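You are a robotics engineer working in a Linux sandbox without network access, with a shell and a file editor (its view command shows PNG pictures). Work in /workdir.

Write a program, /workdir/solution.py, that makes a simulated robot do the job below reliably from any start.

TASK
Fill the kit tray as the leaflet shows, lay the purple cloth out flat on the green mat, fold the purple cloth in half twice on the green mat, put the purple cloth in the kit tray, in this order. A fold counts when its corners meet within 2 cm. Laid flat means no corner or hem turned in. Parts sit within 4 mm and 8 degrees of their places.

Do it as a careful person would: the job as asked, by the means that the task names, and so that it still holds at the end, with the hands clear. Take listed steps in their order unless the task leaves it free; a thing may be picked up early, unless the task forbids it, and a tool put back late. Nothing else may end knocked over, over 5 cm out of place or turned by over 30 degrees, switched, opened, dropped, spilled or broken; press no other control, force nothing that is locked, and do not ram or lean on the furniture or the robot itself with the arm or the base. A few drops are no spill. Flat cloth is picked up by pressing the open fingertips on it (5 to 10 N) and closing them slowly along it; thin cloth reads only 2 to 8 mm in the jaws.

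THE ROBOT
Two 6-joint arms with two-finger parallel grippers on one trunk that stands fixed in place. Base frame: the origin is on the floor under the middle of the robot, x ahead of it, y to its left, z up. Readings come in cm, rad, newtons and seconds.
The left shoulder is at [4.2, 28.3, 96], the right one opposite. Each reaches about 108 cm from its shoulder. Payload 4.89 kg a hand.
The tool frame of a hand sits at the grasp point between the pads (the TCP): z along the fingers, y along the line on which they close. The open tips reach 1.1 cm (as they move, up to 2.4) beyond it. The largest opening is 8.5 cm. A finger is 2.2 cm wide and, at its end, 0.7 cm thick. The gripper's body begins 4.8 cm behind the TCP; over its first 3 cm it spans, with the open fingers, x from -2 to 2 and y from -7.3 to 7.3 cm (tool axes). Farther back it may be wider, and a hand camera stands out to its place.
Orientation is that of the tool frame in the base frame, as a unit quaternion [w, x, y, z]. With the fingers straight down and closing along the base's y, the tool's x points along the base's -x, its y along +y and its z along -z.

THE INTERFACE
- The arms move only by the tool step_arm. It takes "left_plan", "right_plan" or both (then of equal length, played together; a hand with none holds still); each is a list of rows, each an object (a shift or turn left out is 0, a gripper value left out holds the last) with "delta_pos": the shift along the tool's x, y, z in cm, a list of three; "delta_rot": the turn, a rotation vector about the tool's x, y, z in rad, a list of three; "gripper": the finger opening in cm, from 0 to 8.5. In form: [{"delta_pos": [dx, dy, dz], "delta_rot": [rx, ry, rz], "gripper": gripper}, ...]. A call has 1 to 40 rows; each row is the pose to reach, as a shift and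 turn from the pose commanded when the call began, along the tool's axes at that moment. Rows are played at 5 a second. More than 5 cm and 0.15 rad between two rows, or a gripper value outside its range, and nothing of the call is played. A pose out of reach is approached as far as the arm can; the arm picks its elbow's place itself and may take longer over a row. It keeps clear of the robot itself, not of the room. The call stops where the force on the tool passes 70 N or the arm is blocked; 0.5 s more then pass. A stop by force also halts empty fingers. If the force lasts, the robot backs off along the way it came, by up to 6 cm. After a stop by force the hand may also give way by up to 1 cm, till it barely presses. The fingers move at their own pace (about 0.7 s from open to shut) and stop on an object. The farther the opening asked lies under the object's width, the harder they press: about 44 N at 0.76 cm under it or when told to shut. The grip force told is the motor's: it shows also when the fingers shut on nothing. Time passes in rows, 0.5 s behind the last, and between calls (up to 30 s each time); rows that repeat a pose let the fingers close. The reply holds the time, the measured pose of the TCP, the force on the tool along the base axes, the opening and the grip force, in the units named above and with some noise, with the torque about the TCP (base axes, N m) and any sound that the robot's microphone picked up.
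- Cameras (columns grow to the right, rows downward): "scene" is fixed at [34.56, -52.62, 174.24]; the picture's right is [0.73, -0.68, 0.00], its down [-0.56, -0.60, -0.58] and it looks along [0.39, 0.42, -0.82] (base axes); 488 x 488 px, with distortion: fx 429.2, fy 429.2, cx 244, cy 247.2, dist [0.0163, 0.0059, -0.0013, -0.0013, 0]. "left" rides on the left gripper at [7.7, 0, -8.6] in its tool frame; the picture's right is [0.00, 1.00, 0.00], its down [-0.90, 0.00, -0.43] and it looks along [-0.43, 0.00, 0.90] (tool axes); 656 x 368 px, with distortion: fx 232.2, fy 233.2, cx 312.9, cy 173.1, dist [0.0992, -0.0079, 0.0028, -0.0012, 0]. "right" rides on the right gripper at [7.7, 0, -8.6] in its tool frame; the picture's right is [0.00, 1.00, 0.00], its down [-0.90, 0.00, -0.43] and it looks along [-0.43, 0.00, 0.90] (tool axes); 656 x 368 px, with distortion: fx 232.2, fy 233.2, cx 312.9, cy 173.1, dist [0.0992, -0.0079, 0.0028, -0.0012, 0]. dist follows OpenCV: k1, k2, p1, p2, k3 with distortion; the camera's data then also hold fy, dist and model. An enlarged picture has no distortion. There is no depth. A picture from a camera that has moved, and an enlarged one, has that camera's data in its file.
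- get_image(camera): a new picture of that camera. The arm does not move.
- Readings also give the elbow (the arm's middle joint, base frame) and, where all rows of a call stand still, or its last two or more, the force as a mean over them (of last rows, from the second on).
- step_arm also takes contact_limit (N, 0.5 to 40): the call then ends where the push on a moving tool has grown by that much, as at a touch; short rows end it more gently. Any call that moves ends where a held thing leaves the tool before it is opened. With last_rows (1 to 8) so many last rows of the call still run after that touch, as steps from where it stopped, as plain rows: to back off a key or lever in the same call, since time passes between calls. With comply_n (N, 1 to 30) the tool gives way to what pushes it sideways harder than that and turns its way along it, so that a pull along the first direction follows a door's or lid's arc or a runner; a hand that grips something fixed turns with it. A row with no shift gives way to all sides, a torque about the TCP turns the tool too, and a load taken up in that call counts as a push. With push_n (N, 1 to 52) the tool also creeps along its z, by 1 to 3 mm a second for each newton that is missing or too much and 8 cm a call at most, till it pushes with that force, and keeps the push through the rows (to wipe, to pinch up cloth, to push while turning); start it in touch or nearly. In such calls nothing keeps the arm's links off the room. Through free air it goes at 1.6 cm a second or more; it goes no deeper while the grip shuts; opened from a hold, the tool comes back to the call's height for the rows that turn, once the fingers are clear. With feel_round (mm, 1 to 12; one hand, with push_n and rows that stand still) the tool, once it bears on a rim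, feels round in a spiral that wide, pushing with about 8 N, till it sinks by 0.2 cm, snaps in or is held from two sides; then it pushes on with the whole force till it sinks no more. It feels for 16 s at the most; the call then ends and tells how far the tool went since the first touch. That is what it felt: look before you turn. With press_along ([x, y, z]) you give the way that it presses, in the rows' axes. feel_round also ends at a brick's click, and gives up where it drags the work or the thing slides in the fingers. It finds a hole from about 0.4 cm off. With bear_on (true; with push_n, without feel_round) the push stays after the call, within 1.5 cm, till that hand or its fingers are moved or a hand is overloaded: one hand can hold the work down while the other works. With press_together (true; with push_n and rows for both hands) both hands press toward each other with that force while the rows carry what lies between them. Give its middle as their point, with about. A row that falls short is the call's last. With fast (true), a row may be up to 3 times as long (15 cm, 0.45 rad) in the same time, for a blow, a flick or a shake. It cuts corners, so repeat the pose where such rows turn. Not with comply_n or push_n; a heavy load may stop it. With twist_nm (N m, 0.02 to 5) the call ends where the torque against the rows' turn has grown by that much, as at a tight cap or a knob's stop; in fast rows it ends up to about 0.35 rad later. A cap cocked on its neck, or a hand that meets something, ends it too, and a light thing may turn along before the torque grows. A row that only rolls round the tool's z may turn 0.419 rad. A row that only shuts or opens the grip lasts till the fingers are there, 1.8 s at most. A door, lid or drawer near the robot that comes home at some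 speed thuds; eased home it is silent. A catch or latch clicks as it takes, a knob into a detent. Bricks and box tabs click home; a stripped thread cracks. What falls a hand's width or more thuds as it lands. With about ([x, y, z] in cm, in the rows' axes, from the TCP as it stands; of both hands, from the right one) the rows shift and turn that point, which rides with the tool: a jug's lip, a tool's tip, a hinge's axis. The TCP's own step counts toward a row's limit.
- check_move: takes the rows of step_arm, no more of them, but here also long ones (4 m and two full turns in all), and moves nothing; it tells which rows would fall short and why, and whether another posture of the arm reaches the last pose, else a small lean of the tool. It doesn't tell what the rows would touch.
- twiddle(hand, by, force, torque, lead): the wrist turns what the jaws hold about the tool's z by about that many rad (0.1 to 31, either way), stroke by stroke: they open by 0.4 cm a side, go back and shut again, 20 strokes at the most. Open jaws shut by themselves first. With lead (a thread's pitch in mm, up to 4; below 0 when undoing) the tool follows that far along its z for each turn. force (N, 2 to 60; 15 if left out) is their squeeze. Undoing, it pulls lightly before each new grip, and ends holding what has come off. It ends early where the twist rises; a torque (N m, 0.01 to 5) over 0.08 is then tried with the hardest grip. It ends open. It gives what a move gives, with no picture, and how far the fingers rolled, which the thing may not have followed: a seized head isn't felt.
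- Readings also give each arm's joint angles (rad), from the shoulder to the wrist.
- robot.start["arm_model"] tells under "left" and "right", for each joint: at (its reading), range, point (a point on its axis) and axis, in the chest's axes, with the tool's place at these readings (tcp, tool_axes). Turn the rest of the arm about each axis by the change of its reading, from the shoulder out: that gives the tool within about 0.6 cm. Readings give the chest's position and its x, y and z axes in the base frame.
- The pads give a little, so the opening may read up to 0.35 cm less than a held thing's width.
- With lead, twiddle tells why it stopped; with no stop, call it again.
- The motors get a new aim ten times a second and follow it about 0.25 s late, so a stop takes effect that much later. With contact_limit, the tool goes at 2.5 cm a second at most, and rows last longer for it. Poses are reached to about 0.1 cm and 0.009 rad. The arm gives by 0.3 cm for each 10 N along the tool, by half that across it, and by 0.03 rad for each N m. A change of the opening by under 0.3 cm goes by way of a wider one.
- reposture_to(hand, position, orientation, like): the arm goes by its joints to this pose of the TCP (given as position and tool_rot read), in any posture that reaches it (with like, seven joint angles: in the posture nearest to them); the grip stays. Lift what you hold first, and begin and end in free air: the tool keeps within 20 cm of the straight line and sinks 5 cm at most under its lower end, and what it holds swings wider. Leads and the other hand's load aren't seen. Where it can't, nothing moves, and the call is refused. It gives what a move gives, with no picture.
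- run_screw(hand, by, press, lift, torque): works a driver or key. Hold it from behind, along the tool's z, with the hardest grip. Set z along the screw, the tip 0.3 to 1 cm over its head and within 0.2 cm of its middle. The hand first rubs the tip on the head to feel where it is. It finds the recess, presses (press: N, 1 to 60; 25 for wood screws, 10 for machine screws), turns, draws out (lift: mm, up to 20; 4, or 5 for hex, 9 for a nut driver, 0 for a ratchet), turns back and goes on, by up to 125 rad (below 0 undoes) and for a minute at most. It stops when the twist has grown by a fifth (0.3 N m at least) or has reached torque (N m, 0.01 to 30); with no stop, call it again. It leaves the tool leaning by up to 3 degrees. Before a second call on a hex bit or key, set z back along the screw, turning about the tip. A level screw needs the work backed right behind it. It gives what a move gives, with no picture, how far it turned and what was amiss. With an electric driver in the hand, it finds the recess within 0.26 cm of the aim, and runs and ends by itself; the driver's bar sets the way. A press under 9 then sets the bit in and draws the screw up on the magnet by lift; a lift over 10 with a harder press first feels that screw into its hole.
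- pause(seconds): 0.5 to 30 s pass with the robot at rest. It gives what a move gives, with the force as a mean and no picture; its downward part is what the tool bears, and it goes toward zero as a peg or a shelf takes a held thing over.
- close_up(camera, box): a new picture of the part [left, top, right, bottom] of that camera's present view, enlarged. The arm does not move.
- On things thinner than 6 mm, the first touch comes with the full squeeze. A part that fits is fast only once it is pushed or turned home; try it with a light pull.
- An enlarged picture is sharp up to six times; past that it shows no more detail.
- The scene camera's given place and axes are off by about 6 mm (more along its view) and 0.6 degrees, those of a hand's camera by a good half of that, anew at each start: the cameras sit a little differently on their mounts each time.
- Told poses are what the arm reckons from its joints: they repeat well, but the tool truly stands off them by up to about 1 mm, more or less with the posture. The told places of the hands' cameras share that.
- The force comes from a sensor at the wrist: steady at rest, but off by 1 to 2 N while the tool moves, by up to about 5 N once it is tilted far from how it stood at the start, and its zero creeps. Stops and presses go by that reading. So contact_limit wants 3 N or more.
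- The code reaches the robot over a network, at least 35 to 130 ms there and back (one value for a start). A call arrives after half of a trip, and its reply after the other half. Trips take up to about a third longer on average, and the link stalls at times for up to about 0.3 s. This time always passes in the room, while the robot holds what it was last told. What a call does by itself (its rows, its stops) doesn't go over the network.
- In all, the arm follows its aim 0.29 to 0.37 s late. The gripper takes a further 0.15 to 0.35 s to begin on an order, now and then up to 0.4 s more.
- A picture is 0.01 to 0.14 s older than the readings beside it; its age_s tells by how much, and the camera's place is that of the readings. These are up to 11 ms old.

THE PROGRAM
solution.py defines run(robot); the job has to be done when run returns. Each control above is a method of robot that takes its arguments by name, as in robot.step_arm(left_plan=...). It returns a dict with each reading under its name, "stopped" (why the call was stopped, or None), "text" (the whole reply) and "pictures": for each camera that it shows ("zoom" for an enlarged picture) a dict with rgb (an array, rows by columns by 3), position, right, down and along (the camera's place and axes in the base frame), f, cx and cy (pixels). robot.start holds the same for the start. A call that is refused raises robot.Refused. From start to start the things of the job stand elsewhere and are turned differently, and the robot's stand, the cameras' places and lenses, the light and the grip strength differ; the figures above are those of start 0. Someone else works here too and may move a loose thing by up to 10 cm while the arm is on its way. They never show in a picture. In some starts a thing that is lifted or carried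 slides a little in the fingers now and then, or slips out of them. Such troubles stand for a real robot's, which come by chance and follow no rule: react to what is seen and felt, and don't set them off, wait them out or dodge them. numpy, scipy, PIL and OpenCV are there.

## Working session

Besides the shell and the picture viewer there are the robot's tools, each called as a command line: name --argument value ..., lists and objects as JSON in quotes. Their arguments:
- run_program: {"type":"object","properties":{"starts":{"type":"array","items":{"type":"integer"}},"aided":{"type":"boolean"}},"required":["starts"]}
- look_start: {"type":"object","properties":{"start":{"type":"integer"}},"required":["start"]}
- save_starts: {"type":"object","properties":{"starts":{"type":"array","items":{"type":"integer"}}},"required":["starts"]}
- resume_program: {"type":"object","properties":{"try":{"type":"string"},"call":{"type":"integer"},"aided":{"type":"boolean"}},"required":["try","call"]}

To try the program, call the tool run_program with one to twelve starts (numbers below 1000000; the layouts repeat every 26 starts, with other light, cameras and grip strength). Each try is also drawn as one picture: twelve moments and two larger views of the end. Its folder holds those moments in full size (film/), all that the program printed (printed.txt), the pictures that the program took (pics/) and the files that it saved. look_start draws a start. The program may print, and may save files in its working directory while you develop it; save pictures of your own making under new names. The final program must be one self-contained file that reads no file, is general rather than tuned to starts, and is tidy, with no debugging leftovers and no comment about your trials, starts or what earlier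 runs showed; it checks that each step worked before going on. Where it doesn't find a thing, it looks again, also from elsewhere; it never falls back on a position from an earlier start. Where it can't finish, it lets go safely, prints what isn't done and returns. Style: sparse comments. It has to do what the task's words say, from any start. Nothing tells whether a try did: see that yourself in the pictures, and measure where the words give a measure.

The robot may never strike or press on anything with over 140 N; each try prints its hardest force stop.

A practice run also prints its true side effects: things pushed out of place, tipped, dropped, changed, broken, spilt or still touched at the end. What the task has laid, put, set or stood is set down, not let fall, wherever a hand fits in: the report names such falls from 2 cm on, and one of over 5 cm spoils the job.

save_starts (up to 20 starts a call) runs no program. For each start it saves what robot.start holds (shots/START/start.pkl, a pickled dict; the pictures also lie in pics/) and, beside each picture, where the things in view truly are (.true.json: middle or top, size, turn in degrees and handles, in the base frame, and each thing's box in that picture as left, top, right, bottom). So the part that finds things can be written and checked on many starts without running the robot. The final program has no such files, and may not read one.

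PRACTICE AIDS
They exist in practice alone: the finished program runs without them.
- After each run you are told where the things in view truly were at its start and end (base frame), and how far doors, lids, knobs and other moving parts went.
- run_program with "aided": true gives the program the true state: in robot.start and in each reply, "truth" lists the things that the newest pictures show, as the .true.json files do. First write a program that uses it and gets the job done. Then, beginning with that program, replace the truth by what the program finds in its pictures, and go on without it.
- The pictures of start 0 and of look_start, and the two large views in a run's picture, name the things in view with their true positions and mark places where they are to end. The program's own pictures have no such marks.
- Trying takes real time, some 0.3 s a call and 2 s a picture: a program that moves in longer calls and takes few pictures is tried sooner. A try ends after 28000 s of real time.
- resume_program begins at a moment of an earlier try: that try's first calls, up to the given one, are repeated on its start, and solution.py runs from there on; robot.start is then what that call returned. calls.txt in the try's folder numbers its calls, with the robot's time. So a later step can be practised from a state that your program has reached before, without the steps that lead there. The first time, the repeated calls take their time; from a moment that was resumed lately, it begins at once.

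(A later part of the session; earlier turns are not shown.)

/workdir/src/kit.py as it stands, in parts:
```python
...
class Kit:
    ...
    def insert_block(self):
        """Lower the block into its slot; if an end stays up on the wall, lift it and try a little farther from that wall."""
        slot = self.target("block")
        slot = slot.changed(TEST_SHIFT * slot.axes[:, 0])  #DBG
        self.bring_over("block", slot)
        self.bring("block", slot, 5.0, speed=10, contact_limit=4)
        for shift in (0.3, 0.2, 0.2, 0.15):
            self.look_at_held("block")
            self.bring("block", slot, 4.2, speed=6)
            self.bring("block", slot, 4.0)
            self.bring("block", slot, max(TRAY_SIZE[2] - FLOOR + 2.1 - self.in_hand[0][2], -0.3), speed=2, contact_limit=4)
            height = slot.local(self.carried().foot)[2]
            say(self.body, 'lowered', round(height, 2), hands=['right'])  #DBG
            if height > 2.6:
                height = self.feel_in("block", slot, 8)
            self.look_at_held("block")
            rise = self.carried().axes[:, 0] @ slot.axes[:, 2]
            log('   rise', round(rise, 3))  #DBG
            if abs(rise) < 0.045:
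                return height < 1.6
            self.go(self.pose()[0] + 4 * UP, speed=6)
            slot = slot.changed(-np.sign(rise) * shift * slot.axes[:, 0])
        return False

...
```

```bash
cd /workdir && sed -i 's/for shift in (0.3, 0.2, 0.2, 0.15):/for shift in (0.22, 0.15, 0.15, 0.12, 0.12):/' src/kit.py && cat src/main.py src/fold.py | grep -v '#DBG'
```

```text
def stand_back(body, level):
    """Set down what a hand still grips, and take both hands out of the way."""
    for hand in HANDS:
        if body.state[hand + "_grip_force"] > 5 and body.opening(hand) > 0.03:
            body.go(hand, at(body.p(hand), level + TIP), contact_limit=3)
            body.step(**{hand + "_plan": [{"gripper": min(body.opening(hand) + 2.0, 8.5)}]})
        if body.p(hand)[2] < level + 20:
            body.go(hand, at(body.p(hand), level + 20))
        body.go(hand, REST[hand], down_pose(), speed=24)


def run(robot):
    body, kit = Body(robot), None
    undone = ["fill the kit tray", "lay the cloth flat, fold it twice and put it in the tray", "put the tray back and look it over"]
    try:
        kit = Kit(body, *survey(body))
        kit.fill()
        undone.pop(0)
        kit.clear_mat()
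        folder = Folder(kit)
        folder.finish()
        undone.pop(0)
        kit.put_tray_back()
        undone = [] if folder.in_tray() else ["the purple cloth no longer lies folded in the tray"]
        undone += [f"the {TITLES[name]} is not seen in its hole" for name in kit.missing()]
    except (Stuck, robot.Refused) as trouble:
        print(f"Stopped: {trouble}.")
    if kit is not None:
        stand_back(body, kit.level)
    print("Not done: " + "; ".join(undone) + "." if undone else "Done.")


FOLD_BIAS, FOLD_HEIGHT, OVERHANG, SPLAY, FLAP, JAWS = 0.2, 18.0, 3.0, 0.2, 1.7, 7.5
LEEWAY = 1.5
EDGE_PATH = ((-2.5, 18), (-2.5, 9), (4, 5), (11, 3), (17.5, 1.2))
# The lower fingertip's way: how far before the table's edge, how high, the tool's pitch and the opening.
APPROACH = ((6, 18, 0.7, JAWS), (5, 4, 0.25, JAWS), (3.5, -5.0, 0.05, JAWS))
SCOOP = [(back, z, 0, JAWS) for back, z in ((-1.6, -5.0), (-1.6, -4.2), (-0.7, -3.45), (0.55, -3.25), (1.1, -2.2), (1.5, -0.8), (1.3, 0.1))]
SHUT = [(1.3 - 0.07 * k, 0.1 + 0.02 * k, 0, JAWS * (1 - k / 10)) for k in range(1, 11)]
BRUSH = ((0, 1.4, 0.8), (0, 1.5, 1.6), (0, 1.6, 2.4), (0, 1.7, 3.0), (0, 1.7, 3.0), (0.8, 2.3, 3.0), (2.6, 1.7, 3.0), (3.5, 2.2, 3.0), (3.5, 4, 3.0))
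RIM_PATH = ((-4, 26), (-4, 18), (-3, 13), (2, 11.5), (7, 9), (11, 5.5), (13.5, 3), (15, 1.6))


def jaw_goal(tip, rot, pitch=0.0, grip=None):
    """The pose, pitched forward from rot, that has the tip of the lower finger at a point."""
    finger = [0, -(grip or 0) / 2 * np.sign(rot[2, 1]), tip_reach(grip or 0)]
    rot = turn(pitch * heading(np.pi / 2)) @ rot
    return tip - rot @ finger, rot, grip


def far_corners(outline):
    """The two far corners, the left one first."""
    corners = outline.quad()[0]
    return np.array(sorted(corners[np.argsort(corners[:, 0])[2:]], key=lambda corner: -corner[1]))


def far_heading(outline):
    return angle_of(side_middle(outline, 0) - side_middle(outline, np.pi))


class Folder(Spreader):
    """Folds the cloth and stows it. Once it is double it is taken at the table's edge, where a finger gets under all its layers."""

    def is_folded(self, outline, times, leeway, floor=0.0):
        """Whether the whole cloth lies there after so many folds with its corners together."""
        level = self.level + floor + 0.25 * times
        outline = cloth_outline(outline.camera, level)
        excess = np.sort(outline.sides()) - SIDE / np.array([2, 2, times, times])
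        return max(outline.quad()[1] / (0.38 + 0.26 * times), -excess.min() / 1.1, excess.max() / 0.85, darkest_line(outline, level) / (0.09 + 0.06 * times)) < leeway

    def fold_once(self, outline):
        """Lift the cloth by its middle line and lay it down double; the table's edge sweeps its hems back, so that none rolls under."""
        body, ends = self.body, [side_middle(outline, OUTWARD[hand] * np.pi / 2) for hand in HANDS]
        line, grips = angle_of(ends[0] - ends[1]), {}
        for hand, end in zip(HANDS, ends):
            point, yaw = end + (FOLD_BIAS * heading(line + np.pi / 2) - OUTWARD[hand] * 2.2 * heading(line))[:2], line - np.pi * (hand == "left")
            poses = [rot for _, rot in self.pinch_poses(hand, point, yaw, (0,)) if abs(wrap(pose_angles(rot)[0] - yaw)) < 0.1]
            if not poses:
                self.recentre(outline)
                return False
            grips[hand] = point, poses[0]
        if len(self.pinch_firmly(grips, {hand: -OUTWARD[hand] * heading(line)[:2] for hand in HANDS})) < 2:
            self.let_go(HANDS, 4.0)
            return False
        self.carry({hand: [(body.p(hand) + (self.level + FOLD_HEIGHT - self.tip(hand)[2]) * UP, None, None)] for hand in HANDS}, speed=12)
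        self.carry({hand: [(body.p(hand) + 2 * OUTWARD[hand] * heading(line), None, None)] for hand in HANDS}, speed=1.5, contact_limit=3)
        middle, angle, half, _ = self.pair_now()
        path = [np.array([self.edge + x, self.mat[1], self.level + z]) for x, z in EDGE_PATH]
        stations = [(middle + t * (path[0] - middle), t * (np.pi / 2 - angle)) for t in (0.25, 0.5, 0.75)] + [(point, np.pi / 2 - angle) for point in path]
        self.carry({hand: [tip_goal(point + OUTWARD[hand] * (half - 0.25) * heading(angle + swing), turn(swing * UP) @ body.r(hand)) for point, swing in stations] for hand in HANDS}, speed=10)
        self.let_go(HANDS, 4.0)
        self.where = self.mat
        return True

    def to_edge(self, outline, length, lane):
        """Slide the cloth until its near end hangs over; gives its outline then, or None."""
        way = far_heading(outline) + np.pi
        self.slide(side_middle(outline, np.pi) - SLIDE_INSET * heading(way)[:2], way, np.array([self.edge + SLIDE_INSET - OVERHANG, lane]), np.pi)
        for _ in range(3):
            outline = self.look('edge')
            corners = far_corners(outline)
            excess = length - OVERHANG - (corners[:, 0] - self.edge)
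            if np.abs(excess).max() < 0.8:
                return outline
            if outline.quad()[1] > 2.5 or np.abs(excess).max() > 12:
                break
            way = far_heading(outline)
            start = corners.mean(0) - (SLIDE_INSET if excess.mean() > 0 else length - 2 * SLIDE_INSET) * heading(way)[:2]
            self.slide(start, way, start + [excess.mean(), 0], 0.0)
        return None

    def jaw_pose(self, hand, y, splay):
        """The flattest orientation, with one finger above the other, in which a hand reaches the table's edge."""
        toward = -OUTWARD[hand] * splay
        for lean in np.arange(1.2, 0.7, -0.03):
            rot = down_pose(toward - OUTWARD[hand] * np.pi / 2, lean, toward)
            if all(self.body.reach[hand].allows(*jaw_goal(np.array([self.edge - back, y, self.level + z]), rot, pitch, grip)[:2]) for back, z, pitch, grip in (*APPROACH, *SCOOP, SHUT[-1])):
                return rot
        raise Stuck("the table's edge is out of reach")

    def clamp(self, lines, splay=0.0):
        """Scoop up the overhanging end at a y for each hand; gives their orientations, or None if one holds nothing."""
        body, rots = self.body, {hand: self.jaw_pose(hand, y, splay) for hand, y in lines.items()}

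        def follow(stations, spare=0.0, **options):
            return body.move({hand: [jaw_goal(np.array([self.edge - back - spare, y + OUTWARD[hand] * 0.3 * max(z, 0), self.level + z]), rots[hand], pitch, grip)
                                     for back, z, pitch, grip in stations] for hand, y in lines.items()}, **options)

        for spare, approach in ((0, APPROACH), (0.4, APPROACH[-1:])):
            if not follow(approach) and not follow(SCOOP, spare, speed=2.5, contact_limit=6):
                follow(SHUT)
                body.step(**{hand + "_plan": [{"gripper": 0.0}] for hand in lines})
                if len(self.holding(lines)) == len(lines):
                    return rots
                follow(SHUT[::-1])
                break
        follow(APPROACH[::-1])
        return None

    def drawn_back(self, hand, end, way):
        """How far the far hem now lies short of a point, as the raised hand sees it."""
        outline = cloth_outline(self.body.picture(hand), self.level + 0.1)
        if outline is not None:
            along, across = (outline.points - end) @ way, (outline.points - end) @ [-way[1], way[0]]
            hem = along[(np.abs(across) < 1.0) & (np.abs(along) < 3.0)]
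            if len(hem):
                return -np.median(hem)
        return 0.0

    def fold_again(self, outline):
        """Turn the strip to lie toward the robot and carry its near end over on to the far one; False if it was not taken."""
        body, lane = self.body, np.clip(0, self.mat[1] - 8, self.mat[1] + 8)
        if np.ptp(outline.points[:, 1]) > np.ptp(outline.points[:, 0]):
            self.slide(outline.quad()[0].mean(0), far_heading(outline), np.array([self.edge + 18, lane]), np.pi / 2)
            outline = self.look('turned')
        outline = self.to_edge(outline, SIDE, lane)
        if outline is None:
            return False
        way, across = heading(far_heading(outline))[:2], heading(far_heading(outline) + np.pi / 2)[:2]
        ends = {hand: corner - OUTWARD[hand] * 1.8 * across for hand, corner in zip(HANDS, far_corners(outline))}
        free = {hand: (end[0] - self.edge + SHUT[-1][0]) / way[0] for hand, end in ends.items()}
        starts = {hand: ends[hand] - free[hand] * way for hand in HANDS}
        spans = {hand: 2 * free[hand] - SIDE - FLAP for hand in HANDS}
        rots = self.clamp({hand: start[1] for hand, start in starts.items()}, SPLAY)
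        if rots is None:
            return False
        last = next((pitch for pitch in np.arange(1.8, 0.4, -0.04) if all(
            body.reach[hand].allows(*jaw_goal(at(starts[hand] + (spans[hand] + 5) * way, self.level + z), rots[hand], pitch)[:2]) for hand in HANDS for z in (1, 6))), 0.4)

        def arc(angles):
            self.carry({hand: [jaw_goal(at(starts[hand] + spans[hand] * (1 - np.cos(angle)) / 2 * way, self.level + 1.3 + 10 * np.sin(angle)), rots[hand], min(0.8 * angle, last))
                               for angle in angles] for hand in HANDS}, speed=8)

        arc(np.linspace(0.1, np.pi / 2, 7))
        for hand in HANDS:
            spans[hand] -= 2 * self.drawn_back(hand, ends[hand], way)
        arc(np.linspace(np.pi / 2, np.pi, 7)[1:])
        body.move({hand: [jaw_goal(at(starts[hand] + (spans[hand] + ahead) * way, self.level + z), rots[hand], last, grip) for ahead, z, grip in BRUSH] for hand in HANDS}, speed=4)
        return True

    def stow(self, outline):
        """Take the folded cloth by its fold and draw it over the rim into the tray; False if it was not taken."""
        body, outline = self.body, self.to_edge(outline, SIDE / 2, outline.centre[1])
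        if outline is None:
            return False
        body.go("left", REST["left"], down_pose(), speed=24)
        tray, y = self.kit.locate("tray"), outline.centre[1] - 1.0
        rots = self.clamp({"right": y})
        if rots is None:
            return False
        self.carry({"right": [jaw_goal(np.array([self.edge + x, y, self.level + z]), rots["right"], pitch) for x, z, pitch in ((0, 4, 0.5), (3, 10, 1.0), (8, 17, 1.2), (8, 26, 1.2))]}, speed=10)
        yaw = wrap(tray.yaw + np.pi / 2 - 0.3, np.pi) + 0.3
        way = heading(yaw - np.pi / 2)
        rim = tray([0, COMPARTMENT, FLOOR]) - TRAY_SIZE[0] / 2 * way
        self.carry({"right": [self.carried("right", rim + s * way + z * UP, yaw) for s, z in RIM_PATH]}, speed=10)
        self.let_go(["right"], 3.0)
        self.where = tray.foot[:2]
        return True

    def in_tray(self):
        tray = self.kit.locate("tray")
        outline = cloth_outline(self.body.picture("right"), self.level + 0.1)
        if outline is None:
            return False
        outline = self.look_closely("right", outline, 'in tray')
        return self.is_folded(outline, 2, LEEWAY, FLOOR) and np.abs((outline.points - tray([0, COMPARTMENT, 0])[:2]) @ tray.axes[:2, :2]).max() < 10.9

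    def advance(self, outline, folds):
        """Take the next step with the cloth, which has had so many folds; gives their new number, 3 once it is in the tray."""
        if self.is_flat(outline):
            self.trail, self.released, self.failed, self.best, self.stale = None, [], [], 0.0, 0
            if self.on_mat(outline):
                self.rubs = 0
                return int(self.fold_once(outline))
            self.recentre(outline)
        elif folds == 1 and self.is_folded(outline, 1, self.leeway):
            return 1 + self.fold_again(outline)
        elif folds == 2 and self.is_folded(outline, 2, self.leeway) and self.on_mat(outline):
            return 2 if not self.stow(outline) else 3 * self.in_tray()
        elif folds and outline.points[:, 0].min() < self.edge + 1 and outline.quad()[1] < 1.5:
            start = side_middle(outline, 0) - [SLIDE_INSET, 0]
            self.slide(start, 0.0, start + [7, 0], 0.0)
            return folds
        else:
            self.open_further(outline)
        return 0

    def finish(self, folds=0):
        """Work on the cloth until it is in the tray; the checks, strict at first, get more leeway as the steps add up."""
        for step in range(120):
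            self.leeway = np.interp(step, (25, 85), (1.0, LEEWAY))
            try:
                folds = self.advance(self.look(), folds)
            except (Slipped, self.body.robot.Refused):
                self.set_down()
                folds, self.trail, self.released, self.failed = 0, None, [], self.failed + self.taken
            if folds == 3:
                return
        raise Stuck("the purple cloth is not folded and in the tray")
```

```bash
cd /workdir && cat src/cloth_act.py | grep -v '#DBG'
```

```text
SIDE, SLIDE_INSET, SHORT = 29.5, 6.0, 1.2
PINCH, THINNEST = 4.0, 0.145


def tip_goal(tip, rot, grip=None):
    return tip - tip_offset(rot), rot, grip


def bell(excess, width):
    return np.exp(-(max(excess, 0) / width) ** 2)


def side_middle(outline, angle):
    """The middle of the side that faces a heading."""
    corners = outline.quad()[0]
    middles = (corners + np.roll(corners, 1, 0)) / 2
    return middles[np.argmax((middles - corners.mean(0)) @ heading(angle)[:2])]


class ClothHands:
    """Looking at the cloth, pinching it up, carrying it and letting it go."""

    def __init__(self, kit):
        self.kit, self.body, self.mat, self.level, self.edge = kit, kit.body, kit.mat.foot[:2], kit.level + MAT_SIZE[2], kit.edge
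        self.where, self.taken = self.mat + [0, 25], []
        self.random = np.random.default_rng(0)

    def tip(self, hand):
        return self.body.p(hand) + tip_offset(self.body.r(hand))

    def yaw(self, hand):
        return pose_angles(self.body.r(hand))[0]

    def carried(self, hand, tip, yaw):
        reach = self.body.reach[hand]
        rot = reach.leaning(tip, yaw, ahead=TIP, spare=1.0)
        return tip_goal(tip, down_pose(yaw, 0.95, reach.bearing(tip)) if rot is None else rot)

    def clearance(self, goals):
        """The least distance between the arms along both hands' goals."""
        return min(gap(*[self.body.reach[hand].spheres(*goal[:2]) for hand, goal in zip(HANDS, both)]) for both in zip(goals["left"], goals["right"]))

    def withdraw(self):
        body = self.body
        low = [hand for hand in HANDS if self.tip(hand)[2] < self.level + 13]
        if low:
            body.move({hand: [self.carried(hand, at(self.tip(hand) - 4 * body.r(hand)[:, 2], self.level + 14), self.yaw(hand))[:1] + (None, None)] for hand in low}, speed=24)
        body.go("right", REST["right"], down_pose(), speed=24)

    def look(self, name="look"):
        body = self.body
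        self.withdraw()
        outline = None
        for y in (None, None, -5, 45, 20):
            spot = np.array([self.mat[0] - 12, np.clip(self.where[1] if outline or y is None else y, -5, 45), self.level + 42])
            while not body.reach["left"].allows(spot, down_pose()):
                spot[0] -= 1
            body.go("left", spot, down_pose(), 8.5, speed=24)
            outline = cloth_outline(body.picture("left"), self.level + 0.1)
            if outline is not None:
                self.where = outline.centre
                if abs(np.clip(self.where[1], -5, 45) - spot[1]) < 12:
                    break
        if outline is None:
            raise Stuck("the purple cloth was not found")
        return self.look_closely("left", outline, name)

    def look_closely(self, hand, outline, name):
        body = self.body
        camera = body.close_up(hand, np.column_stack([outline.points, np.full(len(outline.points), self.level)]), 14)
        outline = cloth_outline(camera, self.level + 0.1) or outline
        return outline


    def pinch_poses(self, hand, point, ridge, offs=(0, 15, -15, 30, -30, 45, -45, 60, -60), splays=(0.0,)):
        """(cost, orientation) of the ways to pinch up a ridge that runs along a heading."""
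        reach, tip, found = self.body.reach[hand], at(point, self.level), []
        for off in np.radians(offs):
            for yaw in (wrap(ridge + off), wrap(ridge + off + np.pi)):
                if abs(yaw) > 2.3:
                    continue
                ahead = yaw if np.cos(yaw - reach.bearing(tip)) > 0 else yaw + np.pi
                for splay in splays:
                    rot = reach.leaning(tip + 5 * UP, yaw, ahead + np.pi * (splay < 0), least=abs(splay), most=0.8, ahead=TIP, spare=1.0)
                    if rot is not None and reach.allows(tip - tip_offset(rot), rot) and self.kit.room(placed(hand_shape(4.5), tip - tip_offset(rot), rot)) > 0.3:
                        found.append((abs(off) + 1.5 * np.arccos(-rot[2, 2]), rot))
        return found

    def press(self, hands, force):
        body = self.body
        for hand in hands:
            free = body.force(hand)
            for _ in range(4):
                body.step(**{hand + "_plan": [{}] * 3}, push_n=force)
                if (free - body.force(hand)) @ body.r(hand)[:, 2] > 0.55 * force:
                    break

    def come_down(self, grips, opening, height=0.6):
        """Bring the fingertips over their points; False if the way is barred."""
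        goals = {hand: [tip_goal(at(point, self.level + z), rot, opening) for z in (10, 4)] for hand, (point, rot) in grips.items()}
        for hand in grips:
            if np.linalg.norm(self.tip(hand)[:2] - grips[hand][0]) < 4 and self.tip(hand)[2] < self.level + 10:
                goals[hand][0] = goals[hand][1]
        return not (self.body.move(goals, speed=24)
                    or self.body.move({hand: [tip_goal(at(point, self.level + height), rot)] for hand, (point, rot) in grips.items()}, speed=12))

    def pinch(self, grips):
        """Pinch the cloth up at (point, orientation) for each hand; False if the way down is barred."""
        body = self.body
        if not self.come_down(grips, PINCH):
            return False
        self.press(grips, 6)
        plans = {hand + "_plan": [{"gripper": PINCH * max(1 - i / 12, 0), "delta_pos": [0.03 * (i % 2) * (i < 12), 0, 0]} for i in range(1, 16)] for hand in grips}
        if body.step(**plans, push_n=6):
            body.step(**{hand + "_plan": [{"gripper": 0.0}] for hand in grips})
        body.move({hand: [(body.p(hand) + 2 * UP, None, 0.0)] for hand in grips}, speed=6)
        return True

    def holding(self, hands=HANDS):
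        return [hand for hand in hands if 0.03 < self.body.opening(hand) < 2.0]

    def pinch_firmly(self, grips, inwards):
        """Pinch, and where a hand holds less than a fold try again a little farther in."""
        thin, self.taken = list(grips), [point for point, _ in grips.values()]
        for deeper in (0, 0.7, 1.5):
            if not self.pinch({hand: (grips[hand][0] + deeper * inwards[hand], grips[hand][1]) for hand in thin}):
                return []
            thin = [hand for hand in thin if not THINNEST < self.body.opening(hand) < 2.0]
            if not thin:
                break
        return self.holding(grips)

    def carry(self, goals, **options):
        stopped = self.body.move(goals, **options)
        if len(self.holding(goals)) < len(goals) or (stopped and "contact_limit" not in options):
            raise Slipped

    def let_go(self, hands, opening=4.5):
        body = self.body
        if hands:
            body.step(**{hand + "_plan": [{"gripper": opening}] for hand in hands})
            body.move({hand: [(body.p(hand) - 5 * body.r(hand)[:, 2], None, None)] for hand in hands}, speed=12)

    def draw_out(self, hand):
        """Hang the cloth from one hand and draw it out along the table."""
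        side, x, lane = OUTWARD[hand], self.mat[0] - 3, self.mat[1] - (0 if hand == "left" else -6)
        yaw = np.clip(self.yaw(hand), -1.0, 1.0)
        start = self.tip(hand)
        path = [self.carried(hand, at(start, max(start[2], self.level + (20 if start[1] > self.mat[1] - 22 else 40))), self.yaw(hand))]
        path += [self.carried(hand, np.array([x, lane + side * y, self.level + z]), yaw) for y, z in ((-14, 44), (-15, 40), (-5, 32), (12, 12), (27, 1.5))]
        self.carry({hand: path}, speed=20)
        self.let_go([hand])
        self.where = np.array([x, lane + side * 10])

    def set_down(self):
        """After a mishap, put whatever still hangs from the hands back on the table."""
        body, held = self.body, self.holding()
        if len(held) == 2:
            middle = (self.tip("left") + self.tip("right")) / 2
            body.move({hand: [(body.p(hand) + at(self.mat - [5, 0], z) - middle, None, None) for z in (max(middle[2], self.level + 5), self.level + 3)] for hand in held}, speed=15)
            return self.let_go(held)
        for hand in set(HANDS) - set(held):
            body.move({hand: [(body.p(hand) + 6 * UP, None, 4.5), (REST[hand], down_pose(), None)]}, speed=24)
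        for hand in held:
            try:
                self.draw_out(hand)
            except Slipped:
                body.go(hand, *self.carried(hand, at(self.mat - [5, 0], self.level + 3), 0.0))
                self.let_go([hand])


class Spreader(ClothHands):
    """Opens the cloth out: whatever trails when it is drawn over the table is one of its corners."""

    def __init__(self, kit):
        super().__init__(kit)
        self.trail, self.released, self.failed = None, [], []
        self.best, self.stale, self.slides, self.rubs, self.leeway = 0.0, 0, 0, 0, 1.0

    def corner_chance(self, tip, outline):
        shape = bell(tip.angle - 1.70, 0.3) * bell(tip.close - 2.0, 0.4) * bell(1.4 - tip.angle, 0.4)
        if self.trail is None:
            return 0.6 * shape
        depths = outline.points @ self.trail
        trailing = np.clip((-tip.inward @ self.trail - 0.4) / 0.25, 0, 1) * np.clip(((tip.point @ self.trail - depths.min()) / np.ptp(depths) - 0.4) / 0.2, 0, 1)
        return 0.55 * shape + 0.45 * trailing

    def doubt(self, point):
        return 0.6 * sum(np.linalg.norm(point - failed) < 4 for failed in self.failed)

    def usable_tips(self, outline):
        tips = [tip for tip in outline.tips if tip.point[0] > self.edge + 1.0 and (tip.point + 2.8 * tip.inward)[0] > self.edge + 2.5]
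        for tip in tips:
            tip.chance, tip.grip = self.corner_chance(tip, outline), tip.point + 2.8 * tip.inward
        return tips

    def pairs(self, outline):
        """(worth, first, second) for the places, in counter-clockwise order, that may share a hem."""
        tips, found = self.usable_tips(outline), []
        couples = [(first, second) for first in tips for second in tips if first is not second]
        for tip in tips:
            for way in (1, -1):
                end = outline.straight_run(tip, way) if tip.chance > 0.4 else None
                if end is not None and end.point[0] > self.edge + 3:
                    end.chance, end.grip = 0.0, end.point + 2.0 * end.inward
                    couples.append((tip, end)[::way])
        for first, second in couples:
            length, off = np.linalg.norm(second.point - first.point), outline.between(first, second)
            if np.linalg.norm(second.grip - first.grip) < 14 or off.max() > 4:
                continue
            straight, share = bell(np.abs(off).max() - 0.5, 1.2), min(length / SIDE, 1.0)
            worth = first.chance * second.chance * (1.7 * (1 - straight) + 3.0 * straight * bell(abs(length - SIDE + 0.2) - 1.2, 1.5))
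            worth += max(first.chance, second.chance) * (0.4 + 0.9 * straight * share) + 0.4 * share
            worth -= 0.25 * max(length - SIDE - 2, 0) + 0.12 * off.max() + self.doubt(first.grip) + self.doubt(second.grip)
            if len(self.released) == 2 and all(min(np.linalg.norm(tip.grip - point) for point in self.released) < 7 for tip in (first, second)):
                worth -= 1.2
            found.append((worth + self.random.normal(0, 0.05), first, second))
        return sorted(found, key=lambda pair: -pair[0])

    def plan_pair(self, first, second):
        """The cheapest way to take two places with the two hands, or None."""
        best = None
        for tips, way in (((second, first), 1), ((first, second), -1)):
            swing = wrap(np.pi / 2 - angle_of(tips[0].grip - tips[1].grip))
            if abs(swing) > 1.9:
                continue
            options = []
            for hand, tip in zip(HANDS, tips):
                poses = self.pinch_poses(hand, tip.grip, angle_of(tip.inward), splays=(0.0, 0.4, -0.4, 0.7))
                poses = [(cost + 0.5 * max(abs(pose_angles(rot)[0] + swing) - 0.8, 0), rot) for cost, rot in poses]
                options.append(sorted(poses, key=lambda pose: pose[0])[:14])
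            half = np.linalg.norm(tips[0].grip - tips[1].grip) / 2
            for cost, rots in sorted(((a[0] + b[0], (a[1], b[1])) for a in options[0] for b in options[1]), key=lambda both: both[0]):
                grips = {hand: (tip.grip, rot) for hand, tip, rot in zip(HANDS, tips, rots)}
                first_yaws = np.array([pose_angles(rot)[0] for rot in rots])
                yaws = np.clip(first_yaws + swing, -2.0, 2.0)
                if (self.clearance({hand: [tip_goal(at(point, self.level), rot)] for hand, (point, rot) in grips.items()}) > 1.5
                        and self.clearance(self.lift_path(at((tips[0].grip + tips[1].grip) / 2, self.level + 7), np.pi / 2 - swing, half, first_yaws, yaws)) > 0.5):
                    cost += 0.4 * abs(swing) + 0.3 * (way < 0)
                    if best is None or cost < best.cost:
                        square = [wrap(-OUTWARD[hand] * np.pi * (2 + way) / 4 - angle_of(tip.inward) - swing) for hand, tip in zip(HANDS, tips)]
                        best = SimpleNamespace(cost=cost, grips=grips, way=way, yaws=yaws, square_yaws=np.clip(yaws + np.clip(square, -1.2, 1.2), -2.0, 2.0),
                                               inwards={hand: tip.inward for hand, tip in zip(HANDS, tips)})
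                    break
        return best

    def pair_path(self, stations):
        """Both hands' goals for stations of (middle, heading to the left hand, half span, yaws)."""
        return {hand: [self.carried(hand, middle + OUTWARD[hand] * half * heading(angle), yaws[k]) for middle, angle, half, yaws in stations] for k, hand in enumerate(HANDS)}

    def lift_path(self, low, angle, half, first_yaws, yaws):
        hang = at(self.mat - [10, 0], self.level + 32)
        return self.pair_path([(low + t * (hang - low), angle + t * (np.pi / 2 - angle), half, first_yaws + t * (yaws - first_yaws)) for t in (0.33, 0.67, 1.0)])

    def pair_now(self):
        left, right = self.tip("left"), self.tip("right")
        return (left + right) / 2, np.pi / 2 + wrap(angle_of(left - right) - np.pi / 2), np.linalg.norm(left - right) / 2, np.array([self.yaw(hand) for hand in HANDS])

    def shake_out(self, outline):
        choices = []
        for tip in self.usable_tips(outline):
            worth = 3 * tip.chance + np.linalg.norm(tip.point - outline.centre) / 10 - 2 * self.doubt(tip.grip) + self.random.normal(0, 0.1)
            for hand in HANDS:
                choices += [(0.4 * cost + 0.2 * abs(pose_angles(rot)[0]) + 0.5 * (hand == "right") - worth, hand, tip, rot)
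                            for cost, rot in self.pinch_poses(hand, tip.grip, angle_of(tip.inward))]
        for point in [] if choices else 0.6 * outline.points[::20] + 0.4 * outline.centre:
            tip = SimpleNamespace(grip=point, inward=unit(outline.centre - point))
            if point[0] > self.edge + 2 and outline.inside(point) > 0:
                choices += [(cost + 2 * self.doubt(point) - 0.2 * outline.inside(point), hand, tip, rot) for hand in HANDS for cost, rot in self.pinch_poses(hand, point, 0.0, (0, 45, 90, -45))]
        if not choices:
            raise Stuck("the purple cloth is out of reach")
        _, hand, tip, rot = min(choices, key=lambda choice: choice[0])
        if hand == "right":
            self.body.go("left", REST["left"], down_pose(), speed=24)
        if not self.pinch_firmly({hand: (tip.grip, rot)}, {hand: tip.inward}):
            self.failed.append(tip.grip)
            return self.let_go([hand])
        self.draw_out(hand)
        self.trail, self.released, self.failed = np.array([0.0, -OUTWARD[hand]]), [], []

    def spread(self, plan):
        """Lift the cloth by two places, draw it taut between them and pull it over the table."""
        body = self.body
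        held = self.pinch_firmly(plan.grips, plan.inwards)
        if len(held) < 2:
            self.failed += [point for hand, (point, _) in plan.grips.items() if hand not in held]
            return self.let_go(HANDS)
        middle, angle, half, yaws = self.pair_now()
        half -= 0.3
        goals = self.lift_path(middle + 5 * UP, angle, half, yaws, plan.yaws)
        self.carry({hand: [(body.p(hand) + 5 * UP, None, None)] + goals[hand] for hand in HANDS}, speed=18)
        self.carry({hand: [(body.p(hand) + OUTWARD[hand] * (20 - half) * heading(np.pi / 2), None, None)] for hand in HANDS}, speed=2.5, contact_limit=4)
        half = self.pair_now()[2] - 0.4
        whole = 22.5 < 2 * half < 27
        yaws = plan.square_yaws if whole else plan.yaws

        def draw(path):
            goals = self.pair_path([(np.array([x, self.mat[1], self.level + z]), np.pi / 2, half, yaws) for x, z in path])
            if self.clearance(goals) < 0:
                self.let_go(["right"])
                raise Slipped
            self.carry(goals, speed=15)

        edge = self.edge
        if plan.way > 0:
            end = edge + 17 if whole else next((x for x in np.arange(edge + 34, edge + 17, -1) if self.both_reach(x, half, yaws)), edge + 17)
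            draw([(edge - 4.5, 31), (edge - 4.5, 20), (edge + 4.5, 9), (edge + 12.5, 4), (end, 3)])
        else:
            far = next((x for x in np.arange(edge + 34, edge + 22, -1) if self.both_reach(x, half, yaws, 30, 0.95)), edge + 22)
            if whole:
                draw([(far, 31), (far - 1, 28), (far - 7, 24.5), (edge + 5, 3)])
            else:
                draw([(far - 6, 40), (far, 36), (far - 3, 29), (far - 9, 24.5), (far - 19, 15), (edge - 5, 4), (edge, 7), (edge + 8, 3)])
        self.trail, self.released, self.failed = np.array([-plan.way, 0.0]), [self.tip(hand)[:2] for hand in HANDS], []
        self.let_go(HANDS, 5.0)
        self.where = self.mat

    def both_reach(self, x, half, yaws, height=3, most=0.65):
        return all(self.body.reach[hand].leaning(np.array([x, self.mat[1] + OUTWARD[hand] * half, self.level + height]), yaw, most=most, ahead=TIP, spare=1.0) is not None
                   for hand, yaw in zip(HANDS, yaws))

    def sliding_poses(self, hand, start, end, yaws, most):
        """The most upright orientations, at two yaws, in which a hand presses at two points; or None."""
        reach = self.body.reach[hand]
        back = np.pi * (np.cos(yaws[1] - reach.bearing(end)) < 0)
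        for lean in np.arange(0, most, 0.03):
            rots = [down_pose(yaw, lean, yaw + back) for yaw in yaws]
            if all(reach.allows(at(point, self.level + z) - tip_offset(rot), rot, 1.3) for point, rot in zip((start, end), rots) for z in (0, 4)):
                return rots
        return None

    def drag(self, moves, opening):
        """Pull the cloth along under pressed fingertips; each hand has a start, an end and its orientations there."""
        body = self.body
        if self.come_down({hand: (start, rots[0]) for hand, (start, _, rots) in moves.items()}, opening, 0.3):
            self.press(moves, 8)
            body.move({hand: [(body.p(hand) + at(end - start, 0) + tip_offset(rots[0]) - tip_offset(rots[1]), rots[1], None)]
                       for hand, (start, end, rots) in moves.items()}, speed=5, push_n=8)
            body.move({hand: [(body.p(hand) - 4 * body.r(hand)[:, 2], None, None)] for hand in moves}, speed=10)
        shift = np.mean([end - start for start, end, _ in moves.values()], 0)
        self.released, self.where = [point + shift for point in self.released], self.mat

    def slide(self, start, ahead, end, new_ahead):
        """Drag the cloth with one hand, turning a heading into another."""
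        options = []
        for hand in HANDS:
            for turned in (0, np.pi):
                yaws = wrap(ahead + turned) + np.array([0, wrap(new_ahead - ahead)])
                rots = self.sliding_poses(hand, start, end, yaws, 0.9)
                if rots:
                    options.append((np.arccos(-rots[0][2, 2]) + 0.1 * abs(yaws[1]) + 0.05 * (hand == "right"), hand, rots))
        if options:
            _, hand, rots = min(options, key=lambda option: option[0])
            if hand == "right":
                self.body.go("left", REST["left"], down_pose(), speed=24)
            self.drag({hand: (start, end, rots)}, 8.0)

    def corner_moves(self, outline, middle, outward, half):
        """The moves that bring the far hem to its place on the mat with a fingertip on each of its corners, or None."""
        moves, goal = {}, self.mat + [SIDE / 2 - SHORT, 0]
        for hand in HANDS:
            corner = np.array([-1.8, OUTWARD[hand] * (half - 1.8), 0])
            yaw = self.body.reach[hand].bearing(goal + corner[:2])
            between = corner - OUTWARD[hand] * (PINCH / 2 + 0.3) * heading(yaw + np.pi / 2)
            start, end = middle + (turn(outward * UP) @ between)[:2], goal + between[:2]
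            rots = self.sliding_poses(hand, start, end, (yaw + outward, yaw), 0.78)
            if rots is None or start[0] < self.edge + 2 or outline.inside(middle + (turn(outward * UP) @ corner)[:2]) < 0.8:
                return None
            moves[hand] = start, end, rots
        ends = {hand: [tip_goal(at(point, self.level), rot) for point, rot in zip(points, rots)] for hand, (*points, rots) in moves.items()}
        return moves if self.clearance(ends) > 1.5 else None

    def centre_on_mat(self, outline, first, second):
        """Drag the cloth to its place on the mat by the hem between two corners, given counter-clockwise."""
        middle, outward, half = (first + second) / 2, wrap(angle_of(second - first) - np.pi / 2), np.linalg.norm(second - first) / 2
        moves = self.corner_moves(outline, middle, outward, half) if abs(outward) < 0.6 and abs(2 * half - SIDE) < 5 else None
        if moves:
            return self.drag(moves, PINCH)
        square = outward - wrap(outward, np.pi / 2)
        self.slide(middle - SLIDE_INSET * heading(outward)[:2], outward, self.mat - [SHORT, 0] + (SIDE / 2 - SLIDE_INSET) * heading(square)[:2], square)

    def pull_in(self, outline):
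        """If the cloth hangs over the table's edge and its far side is no use, slide it on."""
        if outline.points[:, 0].min() > self.edge + 0.7:
            return False
        corners = [outline.points[np.argmax(outline.points @ [1, side])] for side in (-1, 1)]
        width, depth = np.linalg.norm(corners[0] - corners[1]), np.mean(corners, 0)[0] - self.edge
        square = abs(width - SIDE) < 1.5 and outline.area > 0.93 * width * min(depth, SIDE) and outline.quad()[1] < 2.5
        if width < 16 or depth > 31 or not (square or self.trail is None or self.trail[0] < 0):
            return False
        self.centre_on_mat(outline, *corners)
        return True

    def on_mat(self, outline):
        return np.abs(outline.points - self.mat).max() < 17.6

    def recentre(self, outline):
        corners = outline.quad()[0]
        k = np.argmax([(corners[k - 1] + corners[k]) @ (self.mat - outline.centre) for k in range(4)])
        self.centre_on_mat(outline, corners[k - 1], corners[k])

    def is_flat(self, outline):
        return max((1 - outline.area / SIDE ** 2) / 0.045, np.abs(outline.sides() - SIDE).max() / 1.15, outline.flaws().max() / 0.68) < self.leeway

    def smooth_out(self, outline):
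        """Draw a nearly flat cloth over the table's edge, so that what is turned in hangs out or trails; False if that is no use."""
        (corners, off), lengths = outline.quad(), outline.sides()
        if outline.area < 0.78 * SIDE ** 2 or off > 3 or lengths.min() < 22 or lengths.max() > SIDE + 2:
            return False
        short = SIDE - lengths[np.argsort(np.abs(corners - np.roll(corners, 1, 0))[:, 0])[2:]].min()
        if self.rubs > (short > 1.2):
            return False
        way = angle_of(side_middle(outline, np.pi) - side_middle(outline, 0))
        self.slide(side_middle(outline, np.pi) - 7 * heading(way)[:2], way, np.array([self.edge + 2.5, self.mat[1]]), np.pi)
        self.rubs, self.trail = self.rubs + 1, None
        return True

    def open_further(self, outline):
        """One step toward a flat cloth."""
        if self.slides < 2 and self.pull_in(outline):
            self.slides += 1
            return
        self.slides = 0
        if self.smooth_out(outline):
            return
        self.best, self.stale, self.rubs = max(self.best, outline.area), 0 if outline.area > self.best + 25 else self.stale + 1, 0
        choice = None
        if self.stale < 4 and (self.trail is not None or outline.area > 0.6 * SIDE ** 2):
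            for worth, first, second in self.pairs(outline)[:6]:
                plan = self.plan_pair(first, second) if choice is None or worth > choice[0] else None
                if plan is not None and worth - 0.25 * plan.cost > (0.2 if choice is None else choice[0]):
                    choice = worth - 0.25 * plan.cost, plan
        if choice is None:
            self.best, self.stale = 0.0, 0
            self.shake_out(outline)
        else:
            self.spread(choice[1])
```

```bash
cd /workdir && python3 tmp/release.py && cp solution.py src/old/release_064.py && python3 -m pyflakes solution.py 2>&1 | head
```

```text
unused: ['__call__'] 1964 lines
python3.13: No module named pyflakes
```

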